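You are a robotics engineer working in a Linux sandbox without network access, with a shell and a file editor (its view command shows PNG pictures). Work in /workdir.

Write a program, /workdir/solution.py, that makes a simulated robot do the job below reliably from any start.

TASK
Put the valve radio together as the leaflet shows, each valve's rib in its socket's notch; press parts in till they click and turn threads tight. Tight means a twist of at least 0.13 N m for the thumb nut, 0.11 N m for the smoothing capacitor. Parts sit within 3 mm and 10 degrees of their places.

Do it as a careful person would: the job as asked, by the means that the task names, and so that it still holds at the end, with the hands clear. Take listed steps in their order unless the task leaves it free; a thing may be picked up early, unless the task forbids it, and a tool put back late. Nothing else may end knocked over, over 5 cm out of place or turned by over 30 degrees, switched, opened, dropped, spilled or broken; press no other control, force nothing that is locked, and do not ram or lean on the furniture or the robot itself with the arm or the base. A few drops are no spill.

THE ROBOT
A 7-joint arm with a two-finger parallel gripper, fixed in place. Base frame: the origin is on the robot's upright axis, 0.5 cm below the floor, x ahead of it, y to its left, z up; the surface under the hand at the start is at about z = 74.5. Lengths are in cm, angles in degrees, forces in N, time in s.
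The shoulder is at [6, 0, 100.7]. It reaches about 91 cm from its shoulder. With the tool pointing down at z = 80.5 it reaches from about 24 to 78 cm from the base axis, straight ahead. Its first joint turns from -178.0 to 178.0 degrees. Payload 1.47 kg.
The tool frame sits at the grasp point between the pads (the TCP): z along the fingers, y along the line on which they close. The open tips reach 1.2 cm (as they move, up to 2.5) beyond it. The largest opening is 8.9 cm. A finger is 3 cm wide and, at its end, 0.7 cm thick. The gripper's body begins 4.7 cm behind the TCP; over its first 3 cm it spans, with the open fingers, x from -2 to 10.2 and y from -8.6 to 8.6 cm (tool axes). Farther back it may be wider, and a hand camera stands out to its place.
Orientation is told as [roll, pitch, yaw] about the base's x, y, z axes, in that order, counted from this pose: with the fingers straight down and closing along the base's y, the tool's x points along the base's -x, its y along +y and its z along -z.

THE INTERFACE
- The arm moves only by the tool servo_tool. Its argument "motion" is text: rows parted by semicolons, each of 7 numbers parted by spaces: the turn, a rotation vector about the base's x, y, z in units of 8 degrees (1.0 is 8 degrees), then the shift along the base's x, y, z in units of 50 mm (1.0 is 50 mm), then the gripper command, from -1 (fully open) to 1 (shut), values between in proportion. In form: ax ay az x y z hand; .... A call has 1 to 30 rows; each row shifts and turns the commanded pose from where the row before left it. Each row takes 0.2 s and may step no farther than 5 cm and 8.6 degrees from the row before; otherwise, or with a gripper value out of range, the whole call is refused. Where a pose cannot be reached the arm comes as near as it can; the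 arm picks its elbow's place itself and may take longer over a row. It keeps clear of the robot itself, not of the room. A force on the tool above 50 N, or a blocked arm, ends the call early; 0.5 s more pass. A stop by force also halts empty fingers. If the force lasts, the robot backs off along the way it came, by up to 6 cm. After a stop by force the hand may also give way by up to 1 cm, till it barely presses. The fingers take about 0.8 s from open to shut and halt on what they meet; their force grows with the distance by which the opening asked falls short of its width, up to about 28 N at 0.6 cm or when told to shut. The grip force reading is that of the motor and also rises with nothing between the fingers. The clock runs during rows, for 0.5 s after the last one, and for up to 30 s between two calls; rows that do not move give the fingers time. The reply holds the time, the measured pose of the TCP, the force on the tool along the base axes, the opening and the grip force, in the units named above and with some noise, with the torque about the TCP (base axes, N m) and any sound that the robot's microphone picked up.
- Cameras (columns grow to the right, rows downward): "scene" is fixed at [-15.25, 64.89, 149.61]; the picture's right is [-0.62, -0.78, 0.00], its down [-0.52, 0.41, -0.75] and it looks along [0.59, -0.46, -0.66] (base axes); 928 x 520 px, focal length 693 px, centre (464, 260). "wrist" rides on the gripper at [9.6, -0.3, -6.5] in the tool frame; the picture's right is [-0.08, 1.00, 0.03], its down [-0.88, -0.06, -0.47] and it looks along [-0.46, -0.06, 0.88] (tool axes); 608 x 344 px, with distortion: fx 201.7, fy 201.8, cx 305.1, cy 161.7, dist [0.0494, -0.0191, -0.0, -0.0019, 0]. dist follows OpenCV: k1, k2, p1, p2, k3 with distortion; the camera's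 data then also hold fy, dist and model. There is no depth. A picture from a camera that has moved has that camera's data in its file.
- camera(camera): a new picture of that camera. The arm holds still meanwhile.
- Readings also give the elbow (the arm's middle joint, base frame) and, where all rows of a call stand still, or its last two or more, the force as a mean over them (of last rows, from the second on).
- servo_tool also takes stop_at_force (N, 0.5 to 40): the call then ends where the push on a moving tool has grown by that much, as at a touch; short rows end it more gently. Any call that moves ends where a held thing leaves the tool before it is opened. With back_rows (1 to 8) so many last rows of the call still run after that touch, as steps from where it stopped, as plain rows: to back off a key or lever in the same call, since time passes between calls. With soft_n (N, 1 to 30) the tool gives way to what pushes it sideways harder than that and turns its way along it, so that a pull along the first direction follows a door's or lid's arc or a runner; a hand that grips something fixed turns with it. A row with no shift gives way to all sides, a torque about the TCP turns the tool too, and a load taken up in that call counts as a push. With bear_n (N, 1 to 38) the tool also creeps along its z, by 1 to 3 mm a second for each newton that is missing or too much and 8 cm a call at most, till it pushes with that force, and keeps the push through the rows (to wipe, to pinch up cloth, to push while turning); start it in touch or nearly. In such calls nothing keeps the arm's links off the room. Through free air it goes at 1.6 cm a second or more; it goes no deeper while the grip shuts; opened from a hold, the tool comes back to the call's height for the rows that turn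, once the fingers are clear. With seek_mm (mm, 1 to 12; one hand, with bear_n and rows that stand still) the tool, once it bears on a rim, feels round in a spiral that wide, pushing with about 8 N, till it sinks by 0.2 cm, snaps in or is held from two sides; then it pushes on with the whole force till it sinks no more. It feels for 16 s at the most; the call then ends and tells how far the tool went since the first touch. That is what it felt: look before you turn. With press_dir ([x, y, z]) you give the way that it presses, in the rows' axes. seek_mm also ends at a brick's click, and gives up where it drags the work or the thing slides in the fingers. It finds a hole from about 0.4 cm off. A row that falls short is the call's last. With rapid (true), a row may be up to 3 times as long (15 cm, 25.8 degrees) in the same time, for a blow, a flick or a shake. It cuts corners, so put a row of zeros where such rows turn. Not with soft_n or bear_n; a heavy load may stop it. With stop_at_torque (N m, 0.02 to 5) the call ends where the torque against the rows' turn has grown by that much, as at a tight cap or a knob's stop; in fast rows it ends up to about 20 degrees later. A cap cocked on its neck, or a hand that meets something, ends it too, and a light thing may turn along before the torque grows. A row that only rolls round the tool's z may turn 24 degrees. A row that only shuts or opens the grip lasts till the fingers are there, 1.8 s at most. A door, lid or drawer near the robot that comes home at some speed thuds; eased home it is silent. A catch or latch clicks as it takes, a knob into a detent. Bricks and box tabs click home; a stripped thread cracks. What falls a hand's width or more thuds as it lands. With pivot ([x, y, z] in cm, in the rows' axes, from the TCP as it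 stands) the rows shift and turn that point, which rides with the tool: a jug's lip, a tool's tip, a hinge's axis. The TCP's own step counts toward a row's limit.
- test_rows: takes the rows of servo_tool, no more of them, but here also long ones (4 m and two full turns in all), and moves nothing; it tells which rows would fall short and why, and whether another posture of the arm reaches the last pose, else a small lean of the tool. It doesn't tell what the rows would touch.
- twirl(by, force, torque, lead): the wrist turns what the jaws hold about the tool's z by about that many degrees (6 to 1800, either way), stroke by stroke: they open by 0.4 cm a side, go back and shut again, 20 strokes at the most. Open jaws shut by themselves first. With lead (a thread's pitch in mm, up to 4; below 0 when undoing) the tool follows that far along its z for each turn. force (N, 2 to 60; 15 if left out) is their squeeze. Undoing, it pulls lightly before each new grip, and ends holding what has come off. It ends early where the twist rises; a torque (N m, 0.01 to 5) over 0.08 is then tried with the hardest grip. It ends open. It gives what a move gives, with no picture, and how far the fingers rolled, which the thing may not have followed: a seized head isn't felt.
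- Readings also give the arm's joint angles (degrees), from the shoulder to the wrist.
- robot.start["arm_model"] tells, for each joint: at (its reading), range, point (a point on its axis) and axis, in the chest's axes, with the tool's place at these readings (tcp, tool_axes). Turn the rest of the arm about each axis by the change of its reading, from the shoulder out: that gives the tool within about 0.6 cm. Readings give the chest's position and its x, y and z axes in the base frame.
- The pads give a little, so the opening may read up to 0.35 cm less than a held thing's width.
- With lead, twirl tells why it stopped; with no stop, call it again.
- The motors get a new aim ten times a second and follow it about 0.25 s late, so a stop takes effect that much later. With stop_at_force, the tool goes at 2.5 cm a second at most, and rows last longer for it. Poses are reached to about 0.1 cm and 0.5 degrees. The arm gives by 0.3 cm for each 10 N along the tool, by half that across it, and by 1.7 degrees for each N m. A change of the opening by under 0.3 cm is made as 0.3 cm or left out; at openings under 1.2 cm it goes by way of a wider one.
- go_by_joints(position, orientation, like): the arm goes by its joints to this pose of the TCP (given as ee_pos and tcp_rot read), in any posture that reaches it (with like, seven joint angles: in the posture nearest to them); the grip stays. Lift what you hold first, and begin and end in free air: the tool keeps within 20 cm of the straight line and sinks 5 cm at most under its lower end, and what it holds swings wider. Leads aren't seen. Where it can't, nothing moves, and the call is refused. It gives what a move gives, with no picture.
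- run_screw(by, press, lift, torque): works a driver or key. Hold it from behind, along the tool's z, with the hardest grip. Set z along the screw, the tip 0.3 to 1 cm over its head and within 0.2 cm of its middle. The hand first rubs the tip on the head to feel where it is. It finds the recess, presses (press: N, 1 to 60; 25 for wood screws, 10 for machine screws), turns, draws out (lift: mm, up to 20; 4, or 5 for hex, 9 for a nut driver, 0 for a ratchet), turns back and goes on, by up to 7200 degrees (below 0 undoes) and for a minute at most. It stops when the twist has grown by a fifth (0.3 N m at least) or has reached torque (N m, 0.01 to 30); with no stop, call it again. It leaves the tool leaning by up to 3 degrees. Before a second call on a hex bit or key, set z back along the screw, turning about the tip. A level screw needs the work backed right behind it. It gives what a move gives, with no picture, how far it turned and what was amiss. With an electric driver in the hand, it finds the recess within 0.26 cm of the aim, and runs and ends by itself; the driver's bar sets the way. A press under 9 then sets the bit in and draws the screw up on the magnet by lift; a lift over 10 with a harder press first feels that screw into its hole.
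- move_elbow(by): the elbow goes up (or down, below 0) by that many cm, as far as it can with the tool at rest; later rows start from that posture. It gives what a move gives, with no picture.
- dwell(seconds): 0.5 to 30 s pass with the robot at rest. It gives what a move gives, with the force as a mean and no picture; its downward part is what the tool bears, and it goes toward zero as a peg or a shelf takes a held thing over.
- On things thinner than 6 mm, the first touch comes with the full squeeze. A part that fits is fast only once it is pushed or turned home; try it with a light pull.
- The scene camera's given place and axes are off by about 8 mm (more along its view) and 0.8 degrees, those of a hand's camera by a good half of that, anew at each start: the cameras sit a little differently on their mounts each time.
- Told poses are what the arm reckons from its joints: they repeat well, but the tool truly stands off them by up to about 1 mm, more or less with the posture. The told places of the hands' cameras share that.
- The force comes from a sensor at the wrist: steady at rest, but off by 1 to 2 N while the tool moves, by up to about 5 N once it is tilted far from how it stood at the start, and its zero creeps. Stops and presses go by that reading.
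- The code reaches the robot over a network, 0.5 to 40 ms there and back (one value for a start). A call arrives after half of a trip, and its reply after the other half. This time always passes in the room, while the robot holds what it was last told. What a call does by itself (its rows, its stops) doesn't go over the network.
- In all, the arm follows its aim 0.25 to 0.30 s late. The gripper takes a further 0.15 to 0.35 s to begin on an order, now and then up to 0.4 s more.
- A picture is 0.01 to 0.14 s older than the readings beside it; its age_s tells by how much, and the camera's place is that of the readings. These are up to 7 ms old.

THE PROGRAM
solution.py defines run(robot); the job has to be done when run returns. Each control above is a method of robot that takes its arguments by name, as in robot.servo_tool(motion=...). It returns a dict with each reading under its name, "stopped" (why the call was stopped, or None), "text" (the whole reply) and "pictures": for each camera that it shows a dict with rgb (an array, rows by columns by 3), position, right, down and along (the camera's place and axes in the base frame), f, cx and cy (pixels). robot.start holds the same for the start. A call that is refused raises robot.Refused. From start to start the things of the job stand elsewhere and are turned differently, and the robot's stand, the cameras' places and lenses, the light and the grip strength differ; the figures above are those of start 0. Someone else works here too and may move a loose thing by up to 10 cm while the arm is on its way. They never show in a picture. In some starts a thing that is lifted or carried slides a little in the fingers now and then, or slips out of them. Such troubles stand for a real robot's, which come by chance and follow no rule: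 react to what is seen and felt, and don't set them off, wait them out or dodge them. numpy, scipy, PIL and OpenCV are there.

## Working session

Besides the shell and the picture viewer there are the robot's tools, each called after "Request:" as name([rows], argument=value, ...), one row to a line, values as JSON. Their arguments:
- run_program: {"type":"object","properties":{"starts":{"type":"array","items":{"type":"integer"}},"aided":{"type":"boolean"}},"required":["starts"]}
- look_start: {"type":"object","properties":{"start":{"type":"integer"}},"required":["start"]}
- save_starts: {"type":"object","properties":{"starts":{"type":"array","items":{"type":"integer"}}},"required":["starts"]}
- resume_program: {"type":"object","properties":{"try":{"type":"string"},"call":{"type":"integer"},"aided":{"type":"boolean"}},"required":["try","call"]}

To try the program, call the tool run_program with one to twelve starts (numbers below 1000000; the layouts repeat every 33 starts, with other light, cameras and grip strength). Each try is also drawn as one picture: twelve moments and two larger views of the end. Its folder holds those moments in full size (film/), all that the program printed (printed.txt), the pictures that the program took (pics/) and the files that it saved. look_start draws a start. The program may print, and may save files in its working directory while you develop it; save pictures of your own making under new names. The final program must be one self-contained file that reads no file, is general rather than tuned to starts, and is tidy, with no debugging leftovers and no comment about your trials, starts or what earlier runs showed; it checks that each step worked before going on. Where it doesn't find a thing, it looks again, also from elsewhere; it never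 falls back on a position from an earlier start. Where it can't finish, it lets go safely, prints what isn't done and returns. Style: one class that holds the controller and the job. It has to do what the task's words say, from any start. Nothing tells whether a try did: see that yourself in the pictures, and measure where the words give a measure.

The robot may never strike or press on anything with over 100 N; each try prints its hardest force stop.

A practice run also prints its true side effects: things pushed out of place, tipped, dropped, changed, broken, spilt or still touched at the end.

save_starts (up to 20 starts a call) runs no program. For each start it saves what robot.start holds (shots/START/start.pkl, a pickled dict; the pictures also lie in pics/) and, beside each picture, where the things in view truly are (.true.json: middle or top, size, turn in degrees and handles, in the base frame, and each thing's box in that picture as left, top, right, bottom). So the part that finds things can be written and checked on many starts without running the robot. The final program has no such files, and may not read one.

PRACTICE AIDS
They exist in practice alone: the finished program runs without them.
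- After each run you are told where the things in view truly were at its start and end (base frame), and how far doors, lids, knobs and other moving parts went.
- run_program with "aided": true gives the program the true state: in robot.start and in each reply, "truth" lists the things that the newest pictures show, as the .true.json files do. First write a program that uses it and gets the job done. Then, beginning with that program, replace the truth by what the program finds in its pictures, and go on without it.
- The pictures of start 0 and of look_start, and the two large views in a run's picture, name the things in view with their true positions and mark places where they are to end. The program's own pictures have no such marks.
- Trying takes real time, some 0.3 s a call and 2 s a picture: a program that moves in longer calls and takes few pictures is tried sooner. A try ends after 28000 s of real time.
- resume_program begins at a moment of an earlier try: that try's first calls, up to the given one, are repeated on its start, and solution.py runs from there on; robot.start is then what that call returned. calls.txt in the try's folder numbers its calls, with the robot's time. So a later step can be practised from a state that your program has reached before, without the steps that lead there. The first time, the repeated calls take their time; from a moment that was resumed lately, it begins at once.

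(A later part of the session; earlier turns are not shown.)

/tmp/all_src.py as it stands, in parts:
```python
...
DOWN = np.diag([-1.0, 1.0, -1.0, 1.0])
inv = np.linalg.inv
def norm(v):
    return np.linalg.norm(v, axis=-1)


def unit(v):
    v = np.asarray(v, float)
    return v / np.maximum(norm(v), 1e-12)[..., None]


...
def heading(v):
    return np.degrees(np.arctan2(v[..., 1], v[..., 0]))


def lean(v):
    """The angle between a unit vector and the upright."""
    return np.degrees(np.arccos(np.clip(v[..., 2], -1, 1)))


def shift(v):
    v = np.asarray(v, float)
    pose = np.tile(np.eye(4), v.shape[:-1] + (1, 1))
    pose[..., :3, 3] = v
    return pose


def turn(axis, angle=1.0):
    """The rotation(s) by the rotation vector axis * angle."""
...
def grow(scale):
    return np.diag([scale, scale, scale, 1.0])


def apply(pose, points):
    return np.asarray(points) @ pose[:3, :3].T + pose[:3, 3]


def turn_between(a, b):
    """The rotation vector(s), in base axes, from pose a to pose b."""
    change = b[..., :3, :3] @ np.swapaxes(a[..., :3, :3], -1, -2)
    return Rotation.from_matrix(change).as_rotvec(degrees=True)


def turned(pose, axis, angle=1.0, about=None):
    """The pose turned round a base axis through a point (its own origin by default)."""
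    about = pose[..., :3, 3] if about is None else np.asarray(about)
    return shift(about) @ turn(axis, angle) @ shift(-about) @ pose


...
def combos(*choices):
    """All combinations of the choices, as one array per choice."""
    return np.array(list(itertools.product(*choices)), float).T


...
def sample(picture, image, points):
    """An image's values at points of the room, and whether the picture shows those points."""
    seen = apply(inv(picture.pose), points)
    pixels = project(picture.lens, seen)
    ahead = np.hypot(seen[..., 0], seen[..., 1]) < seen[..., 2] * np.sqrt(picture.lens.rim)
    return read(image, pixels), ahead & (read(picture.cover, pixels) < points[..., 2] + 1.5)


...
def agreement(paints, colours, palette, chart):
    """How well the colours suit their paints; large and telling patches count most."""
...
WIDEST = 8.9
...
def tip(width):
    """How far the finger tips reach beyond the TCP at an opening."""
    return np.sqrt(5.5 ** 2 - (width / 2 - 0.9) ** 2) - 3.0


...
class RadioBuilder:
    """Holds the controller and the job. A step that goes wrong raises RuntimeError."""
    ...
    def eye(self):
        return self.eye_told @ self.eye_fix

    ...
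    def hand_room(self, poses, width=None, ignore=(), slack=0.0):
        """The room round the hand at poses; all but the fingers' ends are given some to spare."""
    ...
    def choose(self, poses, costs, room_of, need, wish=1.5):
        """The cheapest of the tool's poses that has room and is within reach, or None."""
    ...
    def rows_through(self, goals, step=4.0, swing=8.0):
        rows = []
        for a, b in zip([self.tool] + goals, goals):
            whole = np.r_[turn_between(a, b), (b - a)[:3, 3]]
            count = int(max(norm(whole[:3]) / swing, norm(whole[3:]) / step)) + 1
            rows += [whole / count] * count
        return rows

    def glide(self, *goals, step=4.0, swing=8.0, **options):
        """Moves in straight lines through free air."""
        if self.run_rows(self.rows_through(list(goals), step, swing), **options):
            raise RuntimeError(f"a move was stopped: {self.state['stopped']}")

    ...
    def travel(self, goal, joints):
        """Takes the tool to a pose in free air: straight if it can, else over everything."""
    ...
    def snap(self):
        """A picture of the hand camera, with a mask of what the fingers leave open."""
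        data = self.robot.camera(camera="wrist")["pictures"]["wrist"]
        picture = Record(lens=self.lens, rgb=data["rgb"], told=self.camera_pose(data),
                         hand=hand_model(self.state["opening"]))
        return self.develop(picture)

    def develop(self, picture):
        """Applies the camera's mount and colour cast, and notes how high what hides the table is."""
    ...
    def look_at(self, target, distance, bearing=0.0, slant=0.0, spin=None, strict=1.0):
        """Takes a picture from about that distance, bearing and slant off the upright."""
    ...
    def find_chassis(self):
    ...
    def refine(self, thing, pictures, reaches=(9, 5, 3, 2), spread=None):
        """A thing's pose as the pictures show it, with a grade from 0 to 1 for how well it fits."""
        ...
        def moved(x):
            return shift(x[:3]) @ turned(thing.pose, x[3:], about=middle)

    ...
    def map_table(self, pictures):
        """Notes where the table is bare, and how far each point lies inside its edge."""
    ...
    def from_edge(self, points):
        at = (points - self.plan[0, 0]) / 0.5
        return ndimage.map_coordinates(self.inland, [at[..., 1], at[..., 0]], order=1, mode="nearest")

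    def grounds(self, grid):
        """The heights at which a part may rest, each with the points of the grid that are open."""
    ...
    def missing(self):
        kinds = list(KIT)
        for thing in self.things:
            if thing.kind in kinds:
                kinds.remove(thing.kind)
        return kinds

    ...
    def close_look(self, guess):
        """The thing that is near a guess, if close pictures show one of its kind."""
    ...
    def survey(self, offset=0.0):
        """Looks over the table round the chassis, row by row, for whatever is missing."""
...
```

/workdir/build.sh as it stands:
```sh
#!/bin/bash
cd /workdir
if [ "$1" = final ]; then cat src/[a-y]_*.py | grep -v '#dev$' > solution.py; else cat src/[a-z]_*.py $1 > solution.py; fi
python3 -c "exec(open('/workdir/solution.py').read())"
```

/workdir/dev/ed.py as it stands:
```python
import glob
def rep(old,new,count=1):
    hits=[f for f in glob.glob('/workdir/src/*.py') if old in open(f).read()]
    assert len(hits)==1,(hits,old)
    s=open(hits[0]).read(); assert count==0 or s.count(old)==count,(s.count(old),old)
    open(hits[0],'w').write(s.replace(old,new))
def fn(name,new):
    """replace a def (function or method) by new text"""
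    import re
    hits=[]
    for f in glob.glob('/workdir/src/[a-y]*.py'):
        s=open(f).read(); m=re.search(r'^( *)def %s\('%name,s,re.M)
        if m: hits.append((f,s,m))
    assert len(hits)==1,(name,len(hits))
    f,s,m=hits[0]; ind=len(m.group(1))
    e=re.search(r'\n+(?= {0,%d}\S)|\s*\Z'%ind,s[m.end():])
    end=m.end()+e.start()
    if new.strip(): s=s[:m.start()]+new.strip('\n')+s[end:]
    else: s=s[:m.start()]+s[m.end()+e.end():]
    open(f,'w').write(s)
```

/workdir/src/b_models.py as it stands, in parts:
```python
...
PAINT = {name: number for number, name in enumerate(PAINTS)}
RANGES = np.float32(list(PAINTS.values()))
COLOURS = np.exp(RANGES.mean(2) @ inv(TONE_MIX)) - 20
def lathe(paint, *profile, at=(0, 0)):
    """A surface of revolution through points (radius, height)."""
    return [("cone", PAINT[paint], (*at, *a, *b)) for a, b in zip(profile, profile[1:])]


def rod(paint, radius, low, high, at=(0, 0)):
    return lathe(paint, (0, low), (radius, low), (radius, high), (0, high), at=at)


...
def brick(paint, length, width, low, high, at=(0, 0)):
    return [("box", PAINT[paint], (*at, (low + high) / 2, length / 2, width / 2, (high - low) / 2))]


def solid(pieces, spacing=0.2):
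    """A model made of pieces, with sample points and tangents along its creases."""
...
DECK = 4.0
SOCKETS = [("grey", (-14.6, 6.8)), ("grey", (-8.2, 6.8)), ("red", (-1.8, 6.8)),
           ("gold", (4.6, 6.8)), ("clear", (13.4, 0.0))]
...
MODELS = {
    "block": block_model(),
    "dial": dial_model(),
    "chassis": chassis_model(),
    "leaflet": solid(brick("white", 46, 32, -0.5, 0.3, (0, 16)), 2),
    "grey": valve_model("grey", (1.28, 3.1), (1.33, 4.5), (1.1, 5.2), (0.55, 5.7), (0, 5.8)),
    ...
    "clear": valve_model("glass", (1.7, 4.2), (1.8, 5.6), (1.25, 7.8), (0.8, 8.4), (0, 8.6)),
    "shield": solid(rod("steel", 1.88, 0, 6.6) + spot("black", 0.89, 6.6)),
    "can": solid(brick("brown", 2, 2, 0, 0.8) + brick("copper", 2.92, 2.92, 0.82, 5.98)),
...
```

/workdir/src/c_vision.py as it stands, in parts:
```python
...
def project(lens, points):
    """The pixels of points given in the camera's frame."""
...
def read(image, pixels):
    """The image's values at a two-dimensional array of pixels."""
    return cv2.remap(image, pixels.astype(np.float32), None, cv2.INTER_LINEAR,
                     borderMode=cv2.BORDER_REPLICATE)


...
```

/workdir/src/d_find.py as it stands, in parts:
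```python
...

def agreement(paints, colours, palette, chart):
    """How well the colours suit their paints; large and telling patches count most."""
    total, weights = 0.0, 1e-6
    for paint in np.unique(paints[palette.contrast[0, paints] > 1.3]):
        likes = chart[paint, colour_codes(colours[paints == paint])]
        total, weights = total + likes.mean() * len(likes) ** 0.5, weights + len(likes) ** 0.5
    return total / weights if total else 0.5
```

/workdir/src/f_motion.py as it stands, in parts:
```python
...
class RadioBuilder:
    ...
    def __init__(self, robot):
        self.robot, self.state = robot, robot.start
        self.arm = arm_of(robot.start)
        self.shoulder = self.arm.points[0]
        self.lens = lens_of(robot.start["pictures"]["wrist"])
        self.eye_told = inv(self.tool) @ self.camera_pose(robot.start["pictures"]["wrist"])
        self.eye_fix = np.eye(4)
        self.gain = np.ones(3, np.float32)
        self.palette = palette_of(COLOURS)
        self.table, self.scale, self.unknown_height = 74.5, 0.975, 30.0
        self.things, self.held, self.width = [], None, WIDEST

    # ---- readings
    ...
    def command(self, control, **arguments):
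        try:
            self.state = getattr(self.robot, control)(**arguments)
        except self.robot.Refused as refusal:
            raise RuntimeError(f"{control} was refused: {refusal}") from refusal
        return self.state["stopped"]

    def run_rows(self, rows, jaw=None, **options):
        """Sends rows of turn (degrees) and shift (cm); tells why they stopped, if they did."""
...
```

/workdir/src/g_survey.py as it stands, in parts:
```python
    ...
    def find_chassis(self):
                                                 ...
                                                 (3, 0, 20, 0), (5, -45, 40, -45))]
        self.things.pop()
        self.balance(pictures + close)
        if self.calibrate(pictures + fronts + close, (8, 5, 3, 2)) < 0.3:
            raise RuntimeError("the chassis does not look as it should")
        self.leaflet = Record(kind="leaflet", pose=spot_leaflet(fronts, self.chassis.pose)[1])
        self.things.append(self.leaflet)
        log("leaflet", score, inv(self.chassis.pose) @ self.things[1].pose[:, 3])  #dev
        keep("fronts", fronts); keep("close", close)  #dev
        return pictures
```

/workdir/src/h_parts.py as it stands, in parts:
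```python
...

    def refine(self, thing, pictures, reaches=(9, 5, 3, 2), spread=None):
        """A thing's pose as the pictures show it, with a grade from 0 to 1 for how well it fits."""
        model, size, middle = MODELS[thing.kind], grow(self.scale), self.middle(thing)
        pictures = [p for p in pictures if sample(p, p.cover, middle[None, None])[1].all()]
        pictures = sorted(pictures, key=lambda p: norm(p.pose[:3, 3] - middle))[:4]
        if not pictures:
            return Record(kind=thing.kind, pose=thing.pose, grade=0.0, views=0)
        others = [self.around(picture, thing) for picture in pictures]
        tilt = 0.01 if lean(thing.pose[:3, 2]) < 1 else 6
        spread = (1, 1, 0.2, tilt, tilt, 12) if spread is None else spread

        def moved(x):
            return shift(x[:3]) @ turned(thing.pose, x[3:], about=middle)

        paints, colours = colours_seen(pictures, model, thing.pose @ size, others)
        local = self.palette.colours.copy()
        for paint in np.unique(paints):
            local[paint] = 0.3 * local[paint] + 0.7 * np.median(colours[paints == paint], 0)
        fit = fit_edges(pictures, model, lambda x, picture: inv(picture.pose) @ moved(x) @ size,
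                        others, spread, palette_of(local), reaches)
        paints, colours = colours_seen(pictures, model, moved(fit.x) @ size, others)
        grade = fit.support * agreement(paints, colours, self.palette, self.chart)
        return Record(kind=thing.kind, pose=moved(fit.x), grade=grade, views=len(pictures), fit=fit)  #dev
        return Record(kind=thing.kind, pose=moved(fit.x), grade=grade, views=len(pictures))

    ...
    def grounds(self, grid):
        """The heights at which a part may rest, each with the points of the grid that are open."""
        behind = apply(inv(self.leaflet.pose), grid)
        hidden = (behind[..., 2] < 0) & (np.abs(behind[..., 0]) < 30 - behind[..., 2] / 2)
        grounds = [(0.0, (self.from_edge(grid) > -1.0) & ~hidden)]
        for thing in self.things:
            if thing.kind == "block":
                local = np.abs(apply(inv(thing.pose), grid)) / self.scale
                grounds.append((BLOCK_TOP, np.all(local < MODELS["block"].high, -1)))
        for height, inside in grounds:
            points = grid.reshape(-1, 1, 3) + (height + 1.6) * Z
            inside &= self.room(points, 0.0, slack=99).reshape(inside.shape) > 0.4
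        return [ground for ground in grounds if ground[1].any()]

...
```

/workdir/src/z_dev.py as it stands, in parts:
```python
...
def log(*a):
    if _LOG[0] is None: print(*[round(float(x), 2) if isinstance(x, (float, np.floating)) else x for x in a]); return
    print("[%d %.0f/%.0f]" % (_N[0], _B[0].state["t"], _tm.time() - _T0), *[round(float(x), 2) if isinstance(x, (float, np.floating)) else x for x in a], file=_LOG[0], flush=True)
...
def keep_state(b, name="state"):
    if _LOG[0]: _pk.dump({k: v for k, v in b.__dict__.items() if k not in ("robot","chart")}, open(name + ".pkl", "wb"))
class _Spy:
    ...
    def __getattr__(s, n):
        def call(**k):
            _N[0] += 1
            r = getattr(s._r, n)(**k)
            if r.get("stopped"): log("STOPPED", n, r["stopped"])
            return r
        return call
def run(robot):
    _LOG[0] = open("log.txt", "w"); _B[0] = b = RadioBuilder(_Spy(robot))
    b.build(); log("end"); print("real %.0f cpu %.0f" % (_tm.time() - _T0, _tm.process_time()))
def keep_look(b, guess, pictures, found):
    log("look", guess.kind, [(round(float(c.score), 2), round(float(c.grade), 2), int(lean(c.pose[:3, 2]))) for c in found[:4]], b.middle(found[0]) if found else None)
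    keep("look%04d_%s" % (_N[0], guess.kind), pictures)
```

```bash
cd /workdir && python3 - <<'EOF'
exec(open('/workdir/dev/ed.py').read())
rep("    for paint in np.unique(paints[palette.contrast[0, paints] > 1.3]):","    for paint in set(paints) - {PAINT[name] for name in PALE}:")
rep("def agreement(paints, colours, palette, chart):","def agreement(paints, colours, chart):")
rep("agreement(paints, colours, self.palette, self.chart)","agreement(paints, colours, self.chart)")
rep("RANGES = np","PALE = (\"table\", \"cream\", \"steel\", \"anode\", \"mixed\")\nRANGES = np")
rep("(behind[..., 2] < 0) &","(behind[..., 2] < 1) &")
rep('reaches=(9, 5, 3, 2), spread=None):','reaches=(9, 5, 3, 2), spread=None, frame=None):')
rep('''        def moved(x):
            return shift(x[:3]) @ turned(thing.pose, x[3:], about=middle)
''','''        def moved(x):
            return frame @ shift(x[:3]) @ turn(x[3:]) @ inv(frame) @ thing.pose
''')
rep('''if spread is None else spread
''','''if spread is None else spread
        frame = shift(middle) if frame is None else frame
''')
rep('''        keep("fronts", fronts); keep("close", close)  #dev
        return pictures
''','''        keep("fronts", fronts); keep("close", close)  #dev
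        self.overview = [self.develop(picture) for picture in pictures]
        self.map_table(self.overview)
''')
rep("self.things, self.held, self.width = [], None, WIDEST","self.things, self.held, self.width = [], None, WIDEST\n        self.sounds = []")
rep('''        return self.state["stopped"]

    def run_rows''','''        return self.state["stopped"]

    def run_rows''')
EOF
cat >> src/b_models.py <<'EOF'
# How each part is handled: its width between the pads, the height on it of a grip from the side,
# the height of the finger tips in a grip from above, and how deep it goes into its seat.
HANDLING = {kind: Record(width=width, side=side, tips=tips, entry=entry)
            for kind, (width, side, tips, entry) in {
    "grey": (2.65, 3.9, 3.0, 1.16), "red": (3.0, 4.5, 3.6, 1.16), "gold": (3.3, 5.0, 4.3, 1.16),
    "clear": (3.6, 5.2, 4.6, 1.16), "shield": (3.77, 5.0, 4.4, 5.8), "can": (3.0, 4.4, 4.0, 0.82),
    "capacitor": (2.8, 5.0, 4.7, 0.97), "fuse": (1.0, 0.0, -0.3, 0.8), "plug": (1.12, 2.6, 1.9, 0.85),
    "dial": (4.8, 0.25, -0.3, 1.9), "nut": (1.9, 0.7, 0.25, 1.0), "knob": (2.8, 1.0, 0.4, 1.2)}.items()}
VALVES = ("grey", "red", "gold", "clear")


EOF
python3 - <<'EOF'
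exec(open('/workdir/dev/ed.py').read())
rep('''    "shield": solid(''','''    "rib": solid(rod("black", 1.2, 0, 2.2) + brick("white", 0.4, 0.4, 0.02, 2.18, (0, -1.39))
                 + lathe("mixed", (1.2, 2.2), (1.65, 3.3), (1.65, 6), (0, 6)), 0.12),
    "shield": solid(''')
EOF
cat > src/i_handle.py <<'EOF'
    # ---- taking and putting down

    def grips(self, kind, spin, slant, height, bite, aside=0.0, off_axis=0.0):
        """Poses of the tool in a part's frame. The pads pinch it at a height on its axis, with a
        bite beyond that point; the tool is spun round the axis and slants away from it."""
        back = tip(HANDLING[kind].width * self.scale) - bite
        point = np.multiply.outer(height * self.scale, Z) + np.multiply.outer(off_axis, X)
        return (turn(Z, spin) @ shift(point) @ turn(Y, slant) @ DOWN
                @ shift(np.multiply.outer(aside, X) - np.multiply.outer(back, Z)))

    def top_grips(self, kind):
        """The grips that suit mounting a part, with their costs."""
        if kind in VALVES:
            spin = np.arange(30.0, 151, 10)
            costs = ((spin - 90) / 60) ** 2
        else:
            spin = np.arange(0.0, 360, {"can": 90, "plug": 180, "dial": 180, "fuse": 180}.get(kind, 15))
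            costs = 0 * spin
        grips = self.grips(kind, spin, 0, HANDLING[kind].tips, 0)
        return (turn(X, -90) @ turn(Z, 90) @ grips if kind == "fuse" else grips), costs

    def side_grips(self, part, slants):
        """The grips that take a part as it rests, at these slants to its axis, with their costs."""
        lying = lean(part.pose[:3, 2]) > 45
        rolls = (0, -8, 8, -16, 16) if lying else range(0, 360, 15)
        roll, slant, flip, bite, aside = combos(rolls, slants, (-1, 1), (0.45, 0.7, 1.0, 1.3),
                                                (0, -0.4, 0.4, -0.8, 0.8))
        spin = heading(part.pose[2, :2]) + roll + 90 * (1 - flip)
        grips = self.grips(part.kind, spin, slant * flip, HANDLING[part.kind].side, bite, aside)
        costs = 1.5 / np.minimum(bite, 1.5 - np.abs(aside)) + lying * (roll / 12) ** 2
        return grips, costs + (lean(-(part.pose @ grips)[:, :3, 2]) / 60) ** 2

    def opening_for(self, kind, margin=1.4):
        return HANDLING[kind].width * self.scale + margin

    def grip_room(self, part, poses, margin=1.4):
        """The room for the open hand at poses round a part, and on its way there."""
        ways = (poses, poses @ shift(-3 * Z))
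        return np.min([self.hand_room(way, self.opening_for(part.kind, margin), [part], 0.35)
                       for way in ways], 0)

    def plan_transfer(self, part, grips, costs, goals, goal_costs, margin=1.4):
        """A grip with which the part can be taken from where it is and left at one of the goals."""
        best, costs = None, costs.copy()
        for _ in range(10):
            take = self.choose(part.pose @ grips, costs, lambda poses: self.grip_room(part, poses), 0.5, 0.7)
            if take is None or (best and take.cost > best.cost - 0.5):
                break
            grip = grips[take.index]
            leave = self.choose(goals @ grip, goal_costs,
                                lambda poses: self.grip_room(part, poses, margin), 0.05 if margin < 1 else 1.0)
            if leave and (best is None or take.cost + leave.cost < best.cost):
                best = Record(take=take, leave=leave, grip=grip, goal=goals[leave.index],
                              cost=take.cost + leave.cost)
            costs[norm(turn_between(grip, grips)) < 9] = np.inf
        return best

    def free_spots(self, part, rest):
        """Poses like rest on open parts of the table within easy reach, with their costs."""
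        spots = self.plan[::5, ::5].reshape(-1, 3)
        reach = norm((spots - self.shoulder)[:, :2])
        keep = (self.from_edge(spots) > 6) & (reach > 32) & (reach < 66)
        keep &= self.grounds(spots[None])[0][1][0]
        spots, reach = spots[keep], reach[keep]
        room = self.room(spots[:, None] + 1.5 * Z, 0.0, [part], 99)
        costs = (norm(spots - self.middle(part)) / 30 + np.maximum(0, 8 - room) / 2
                 + np.maximum(0, np.abs(reach - 48) - 8) / 6 + np.maximum(0, 12 - self.from_edge(spots)) / 5)
        best = np.argsort(costs + 99 * (room < 3.5))[:60]
        at, angle = combos(best, range(0, 360, 20))
        return shift(spots[at.astype(int)]) @ turn(Z, angle) @ rest, costs[at.astype(int)]

    def open_to(self, width):
        self.held, self.width = None, min(width, WIDEST)
        self.run_rows([np.zeros(6)])

    def settle(self, goal):
        """Takes up what is left of the way to a pose."""
        for _ in range(3):
            if norm((goal - self.tool)[:3, 3]) > 0.025 or norm(turn_between(goal, self.tool)) > 0.15:
                self.run_rows(self.rows_through([goal], 1.0) + [np.zeros(6)])
        log("settled", (goal - self.tool)[:3, 3], turn_between(self.tool, goal))  #dev

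    def feel_to(self, goal, force=5.0, step=0.5):
        """Moves slowly towards a pose till something is touched; gives the way that is left."""
        self.run_rows(self.rows_through([goal], step), stop_at_force=force)
        return norm((goal - self.tool)[:3, 3])

    def take(self, part, plan):
        """Grips a part and lifts it, after a last look to see that it is still there."""
        self.open_to(self.opening_for(part.kind))
        clear = MODELS[part.kind].high[2] * self.scale - apply(plan.grip, tip(self.width) * Z)[2]
        back = shift(-np.clip(clear + 1.5, 3.5, 6) * Z)
        self.travel(plan.take.pose @ back, plan.take.joints)
        self.run_rows([np.zeros(6)])
        picture = self.snap()
        seen = self.refine(part, [picture], (5, 3, 2), (0.3, 0.3, 0.01, 0.01, 0.01, 2))
        log("last look", seen.grade, self.middle(seen) - self.middle(part)); keep_fit("last", seen)  #dev
        if seen.grade < 0.2 or norm(self.middle(seen) - self.middle(part)) > 0.5:
            raise RuntimeError(f"the {part.kind} has been moved")
        goal = part.pose @ plan.grip
        self.settle(goal @ back)
        if self.feel_to(goal, 6.0) > 0.35:
            self.glide(goal @ back)
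            raise RuntimeError(f"the fingers met something beside the {part.kind}")
        self.run_rows([np.zeros(6)], jaw=1.0)
        self.held, part.grip = part, inv(self.tool) @ part.pose
        self.glide(shift(3 * Z) @ self.tool, step=1.5)
        self.check_grip()

    def check_grip(self):
        """Sees how the held part sits in the fingers."""
        part = self.held
        if abs(self.state["opening"] + 0.15 - self.opening_for(part.kind, 0)) > 0.45:
            raise RuntimeError(f"the {part.kind} is not in the fingers")
        picture = self.snap()
        part.pose = self.tool @ part.grip
        seen = self.refine(part, [picture], (8, 5, 3, 2), (0.1, 0.05, 0.1, 1, 3, 1), self.tool @ shift(1.5 * Z))
        log("in hand", seen.grade, (inv(self.tool) @ seen.pose - part.grip)[:3, 3], turn_between(part.grip, inv(self.tool) @ seen.pose)); keep_fit("hand", seen)  #dev
        return picture

    def put_down(self, part, plan):
        """Leaves the held part at the plan's goal on the table."""
        goal = plan.goal @ inv(part.grip)
        self.travel(shift(2.5 * Z) @ goal, plan.leave.joints)
        self.check_grip()
        self.glide(shift(0.7 * Z) @ goal, step=1.5)
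        self.settle(shift(0.7 * Z) @ goal)
        left = self.feel_to(shift(-0.5 * Z) @ goal, 2.5, 0.12)
        log("put down", left - 0.5)  #dev
        part.pose = self.tool @ part.grip
        self.open_to(self.opening_for(part.kind, 1.6))
        self.glide(self.tool @ shift(-5 * Z), step=1.5)

    def find_rib(self, valve):
        """Turns a standing valve's pose to match its rib, looking from side after side."""
        angles = np.arange(0, 360, 3.0)
        middle, pictures = self.middle(valve), list(valve.pictures)
        face = [(0, -1.45, z) for z in (1.2, 1.45, 1.7)]
        points = np.array([apply(valve.pose @ turn(Z, angle) @ grow(self.scale), face) for angle in angles])
        outward = unit((points[:, 0] - middle) * (1, 1, 0))
        for _ in range(7):
            facing = np.array([outward @ unit((p.pose[:3, 3] - middle) * (1, 1, 0)) for p in pictures])
            whites = []
            for picture, faced in zip(pictures, facing):
                colours, shown = sample(picture, picture.image, points)
                faced *= shown.all(1) & (lean(unit(picture.pose[:3, 3] - points[:, 0])) > 17)
                whites.append(colours.min((1, 2)) * (faced > 0.8))
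            white = ndimage.minimum_filter1d(np.max(whites, 0), 3, mode="wrap")
            log("rib", white.max(), angles[white.argmax()], (facing.max(0) > 0.8).mean(), np.sort(white)[-10])  #dev
            if white.max() > 85:
                valve.pose = valve.pose @ turn(Z, angles[white.argmax()])
                return
            unseen = ndimage.uniform_filter1d(1.0 * (facing.max(0) < 0.85), 21, mode="wrap")
            bearing = heading(outward[ndimage.gaussian_filter1d(unseen, 3, mode="wrap").argmax()])
            pictures.append(self.look_at(valve.pose[:3, 3] + 2 * Z, 16, bearing, 38))
            keep("rib%04d" % _N[0], pictures[-1:])  #dev
        raise RuntimeError("the valve's rib was not seen")

    def rib_error(self, valve, pictures):
        """By how much the valve is turned from its pose, as its rib shows."""
        self.things.remove(valve)
        held, self.held = self.held, None
        seen = self.refine(Record(kind="rib", pose=valve.pose), pictures, (4, 3, 2, 2),
                           (0.05, 0.05, 0.05, 0.01, 0.01, 12), valve.pose)
        self.held = held
        self.things.append(valve)
        keep_fit("rib", seen); log("rib error", seen.grade, heading((inv(valve.pose) @ seen.pose)[:3, 0]))  #dev
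        return heading((inv(valve.pose) @ seen.pose)[:3, 0])

    def locate(self, part):
        self.things = [thing for thing in self.things if thing is not part]
        found = self.close_look(part)
        if found is None:
            raise RuntimeError(f"the {part.kind} is not where it was")
        self.things.append(found)
        return found

    def fix_chassis(self, pictures):
        seen = self.refine(self.chassis, pictures, (6, 3, 2), (1, 1, 0.01, 0.01, 0.01, 2))
        log("chassis", seen.grade, (seen.pose - self.chassis.pose)[:3, 3], turn_between(self.chassis.pose, seen.pose)); keep_fit("chassis", seen)  #dev
        self.chassis.pose = seen.pose

EOF
sed -i 's/self.things.remove(valve)/self.things = [thing for thing in self.things if thing is not valve]/' src/i_handle.py
cat > src/y_job.py <<'EOF'
    def seat_pose(self, at, height=DECK):
        return self.chassis.pose @ shift(np.array([*at, height]) * self.scale)

    def mount(self, kind, at):
        part = min((t for t in self.things if t.kind == kind and not getattr(t, "done", 0)), key=lambda t: norm(t.pose[:3, 3] - self.shoulder))
        for _ in range(4):
            part = self.locate(part)
            plan = None
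            if lean(part.pose[:3, 2]) < 20:
                if kind in VALVES:
                    self.find_rib(part)
                plan = self.plan_transfer(part, *self.top_grips(kind), self.seat_pose(at)[None], np.zeros(1), 0.8)
                if plan:
                    break
            plan = self.plan_transfer(part, *self.side_grips(part, range(30, 66, 7)), *self.free_spots(part, np.eye(4)))
            log("stand plan", plan and (plan.cost, plan.take.joints, plan.leave.joints, plan.goal[:3, 3], lean(-plan.take.pose[:3, 2])))
            self.take(part, plan)
            self.put_down(part, plan)
        self.take(part, plan)
        entry = HANDLING[kind].entry
        self.travel(shift((entry + 1.5) * Z) @ plan.leave.pose, plan.leave.joints)
        self.settle(shift((entry + 1.5) * Z) @ plan.leave.pose)
        picture = self.check_grip()
        self.fix_chassis([picture])
        if kind in VALVES:
            part.grip = part.grip @ turn(Z, self.rib_error(part, [picture]))
        goal = self.seat_pose(at) @ inv(part.grip)
        self.settle(shift((entry + 0.3) * Z) @ goal)
        keep("rim%04d" % _N[0], [self.snap()])
        left = self.feel_to(shift(-0.3 * Z) @ goal, 4, 0.12) - 0.3
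        log("left", left)
        if left > 0.7:
            self.run_rows([np.zeros(6)] * 3, bear_n=10, seek_mm=3)
            log("after seek", (self.tool - goal)[:3, 3])
        for force in (10, 20, 30, 36):
            self.run_rows([np.zeros(6)] * 5, bear_n=force)
            log("after bear", force, (self.tool - goal)[:3, 3])
        self.run_rows([np.zeros(6)] * 5, bear_n=2)
        log("after bear", 2, (self.tool - goal)[:3, 3])
        part.pose, part.done = self.seat_pose(at), True
        self.open_to(self.opening_for(kind, 0.8))
        self.glide(shift(5 * Z) @ self.tool)
        keep("after%04d" % _N[0], [self.snap()])

    def build(self):
        self.find_chassis()
        self.survey()
        self.unknown_height = 0.0
        log("missing", self.missing())
        for kind, at in SOCKETS:
            keep_state(self, "s%04d" % _N[0])
            try:
                self.mount(kind, at)
            except Exception:
                import traceback; log(traceback.format_exc())
                if self.held: return


def run(robot):
    RadioBuilder(robot).build()
EOF
python3 - <<'EOF'
s=open('/workdir/src/z_dev.py').read()
s=s.replace('''            if r.get("stopped"): log("STOPPED", n, r["stopped"])
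''','''            if "ee_pos" in r:
                extra = {a: b for a, b in r.items() if a not in _PLAIN and b is not None}
                opts = {a: b for a, b in k.items() if a not in ("motion", "position", "orientation", "like")}
                if extra or opts or abs(r["opening"] - _B[0].state["opening"]) > 0.15:
                    log("  >", n[:5], opts, "z %.2f F" % r["ee_pos"][2], np.round(r["force"], 1), "T", np.round(r["torque"], 2), "open %.2f" % r["opening"], extra)
                print(_N[0], n, k, "\\n", r["text"], file=_TXT[0], flush=True)
            if "truth" in r: _TRUTH[0] = r["truth"]; print(_N[0], r["truth"], file=_TXT[1], flush=True)
''').replace('''_LOG[0] = open("log.txt", "w");''','''_LOG[0] = open("log.txt", "w"); _TXT[:] = open("replies.txt", "w"), open("truth.txt", "w");''')
s+='''_TXT = []; _TRUTH = [None]
_PLAIN = ("t", "ee_pos", "tcp_rot", "force", "torque", "opening", "grasp_force", "joint angles", "elbow", "chest position", "chest axes", "text", "pictures", "truth")
def _gam(im, g=0.7): return (255*(np.clip(im, 0, 255)/255.)**g).astype(np.uint8)
def keep_fit(name, seen):
    if not _LOG[0] or not hasattr(seen, "fit") or not seen.fit.views: return
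    p, e = seen.fit.views[0]; px = project(p.lens, apply(inv(p.pose) @ seen.pose @ grow(_B[0].scale), e.points))
    c = (px.min(0) + px.max(0)) / 2; h = max((px.max(0) - px.min(0)).max() / 2 + 14, 25); sc = 150 / h
    M = np.array([[sc, 0, 150 - c[0] * sc], [0, sc, 150 - c[1] * sc]]); im = cv2.warpAffine(_gam(p.image), M, (300, 300), flags=cv2.INTER_CUBIC)
    for a, b, w, n in zip(px, e.found, e.weight, e.across):
        cv2.circle(im, tuple(np.round((M @ [*a, 1]) * 4).astype(int)), 3, (0, 255, 0) if w > 0.3 and abs((a - b) @ n) < 1 else (255, 0, 255), -1, cv2.LINE_AA, 2)
    cv2.imwrite("f%04d_%s_%s.jpg" % (_N[0], name, seen.kind), im[..., ::-1])
'''
s=s.replace('''    keep("look%04d''','''    if found: keep_fit("look", found[0])
    keep("look%04d''')
open('/workdir/src/z_dev.py','w').write(s)
EOF
./build.sh
```

```text
(no output)
```

Request:
run_program(starts=[4,0], aided=true)

```text
start 4: the program ran to its end; ended at 291 s after 212 calls; force stops 0; side effects: gram red is still touched; picture: runs/010_start4/film.png
truly, at the start (base frame, cm): radio chassis middle [45.8, 9.8, 79.5], turned -95.0 degrees; round shield middle [53.6, 35.3, 78.1], turned 115.0 degrees; round shield middle [48.1, 60.5, 78.1], turned 134.0 degrees; dial plate middle [48.4, -29.3, 76.3], turned -178.0 degrees; grey radio valve middle [63.2, 25.4, 76.1], turned 156.0 degrees; grey radio valve middle [33.9, 34.1, 76.1], turned 138.0 degrees; red radio valve middle [40.9, 40.6, 76.2], turned -55.0 degrees; gold radio valve middle [61.7, 10.6, 76.4], turned 49.0 degrees; clear radio valve middle [36.2, 60.5, 76.5], turned -113.0 degrees; square coil can middle [60.3, 49.9, 76.3], turned 7.0 degrees; cream knob middle [51.7, 53.3, 75.8], turned -138.0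 degrees; thumb nut middle [58.3, -13.0, 75.4], turned -87.0 degrees; square coil can middle [55.1, 43.3, 76.3], turned -10.0 degrees; cream knob middle [47.4, 43.2, 75.8], turned -141.0 degrees; thumb nut middle [31.1, -7.3, 75.4], turned -82.0 degrees; smoothing capacitor middle [62.6, -0.2, 76.2], turned -118.0 degrees
truly, at the end (base frame, cm): radio chassis middle [45.8, 9.8, 79.5], turned -95.0 degrees; round shield middle [53.6, 35.3, 78.1], turned 115.0 degrees; round shield middle [48.1, 60.5, 78.1], turned 134.0 degrees; dial plate middle [48.4, -29.3, 76.3], turned -178.0 degrees; grey radio valve middle [63.2, 25.4, 76.1], turned 156.0 degrees; grey radio valve middle [53.6, 23.5, 81.7], turned -91.0 degrees; red radio valve middle [40.9, 40.6, 85.8], turned -56.0 degrees; gold radio valve middle [61.7, 10.6, 76.4], turned 49.0 degrees; clear radio valve middle [36.2, 60.5, 76.5], turned -113.0 degrees; square coil can middle [60.3, 49.9, 76.3], turned 7.0 degrees; cream knob middle [51.7, 53.3, 75.8], turned -138.0 degrees; thumb nut middle [58.3, -13.0, 75.4], turned -87.0 degrees; square coil can middle [55.1, 43.3, 76.3], turned -10.0 degrees; cream knob middle [47.4, 43.2, 75.8], turned -141.0 degrees; thumb nut middle [31.1, -7.3, 75.4], turned -82.0 degrees; smoothing capacitor middle [62.6, -0.2, 76.2], turned -118.0 degrees
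real 211 cpu 41

start 0: the program ran to its end; ended at 279 s after 210 calls; force stops 0; side effects: gram grey1 is still touched; picture: runs/010_start0/film.png
truly, at the start (base frame, cm): radio chassis middle [42.2, 9.7, 78.9], turned -102.0 degrees; round shield middle [54.5, 42.3, 77.6], turned -120.0 degrees; round shield middle [41.4, 45.3, 77.6], turned -58.0 degrees; dial plate middle [35.9, -29.9, 75.9], turned 14.0 degrees; grey radio valve middle [34.7, 36.2, 75.7], turned -137.0 degrees; grey radio valve middle [43.6, 35.2, 75.7], turned -140.0 degrees; red radio valve middle [66.9, 36.6, 75.8], turned 155.0 degrees; gold radio valve middle [59.4, 18.7, 76.0], turned 9.0 degrees; clear radio valve middle [57.5, 33.6, 76.1], turned -48.0 degrees; square coil can middle [25.2, 22.3, 75.9], turned 166.0 degrees; cream knob middle [27.2, -18.3, 75.4], turned -160.0 degrees; thumb nut middle [59.2, -1.2, 75.1], turned 54.0 degrees; square coil can middle [40.3, 54.6, 75.9], turned 178.0 degrees; cream knob middle [28.5, 36.8, 75.4], turned 80.0 degrees; thumb nut middle [28.2, 9.2, 75.1], turned -62.0 degrees; smoothing capacitor middle [49.9, -18.9, 76.3], turned -11.0 degrees
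truly, at the end (base frame, cm): radio chassis middle [42.2, 9.7, 78.9], turned -102.0 degrees; round shield middle [54.5, 42.3, 77.6], turned -120.0 degrees; round shield middle [41.4, 45.3, 77.6], turned -58.0 degrees; dial plate middle [35.9, -29.9, 75.9], turned 14.0 degrees; grey radio valve middle [51.2, 21.9, 81.0], turned -98.0 degrees; grey radio valve middle [43.6, 35.2, 85.3], turned -139.0 degrees; red radio valve middle [66.9, 36.6, 75.8], turned 155.0 degrees; gold radio valve middle [59.4, 18.7, 76.0], turned 9.0 degrees; clear radio valve middle [57.5, 33.6, 76.1], turned -48.0 degrees; square coil can middle [25.2, 22.3, 75.9], turned 166.0 degrees; cream knob middle [27.2, -18.3, 75.4], turned -160.0 degrees; thumb nut middle [59.2, -1.2, 75.1], turned 54.0 degrees; square coil can middle [40.3, 54.6, 75.9], turned 178.0 degrees; cream knob middle [28.5, 36.8, 75.4], turned 80.0 degrees; thumb nut middle [28.2, 9.2, 75.1], turned -62.0 degrees; smoothing capacitor middle [49.9, -18.9, 76.3], turned -11.0 degrees
real 208 cpu 41
```

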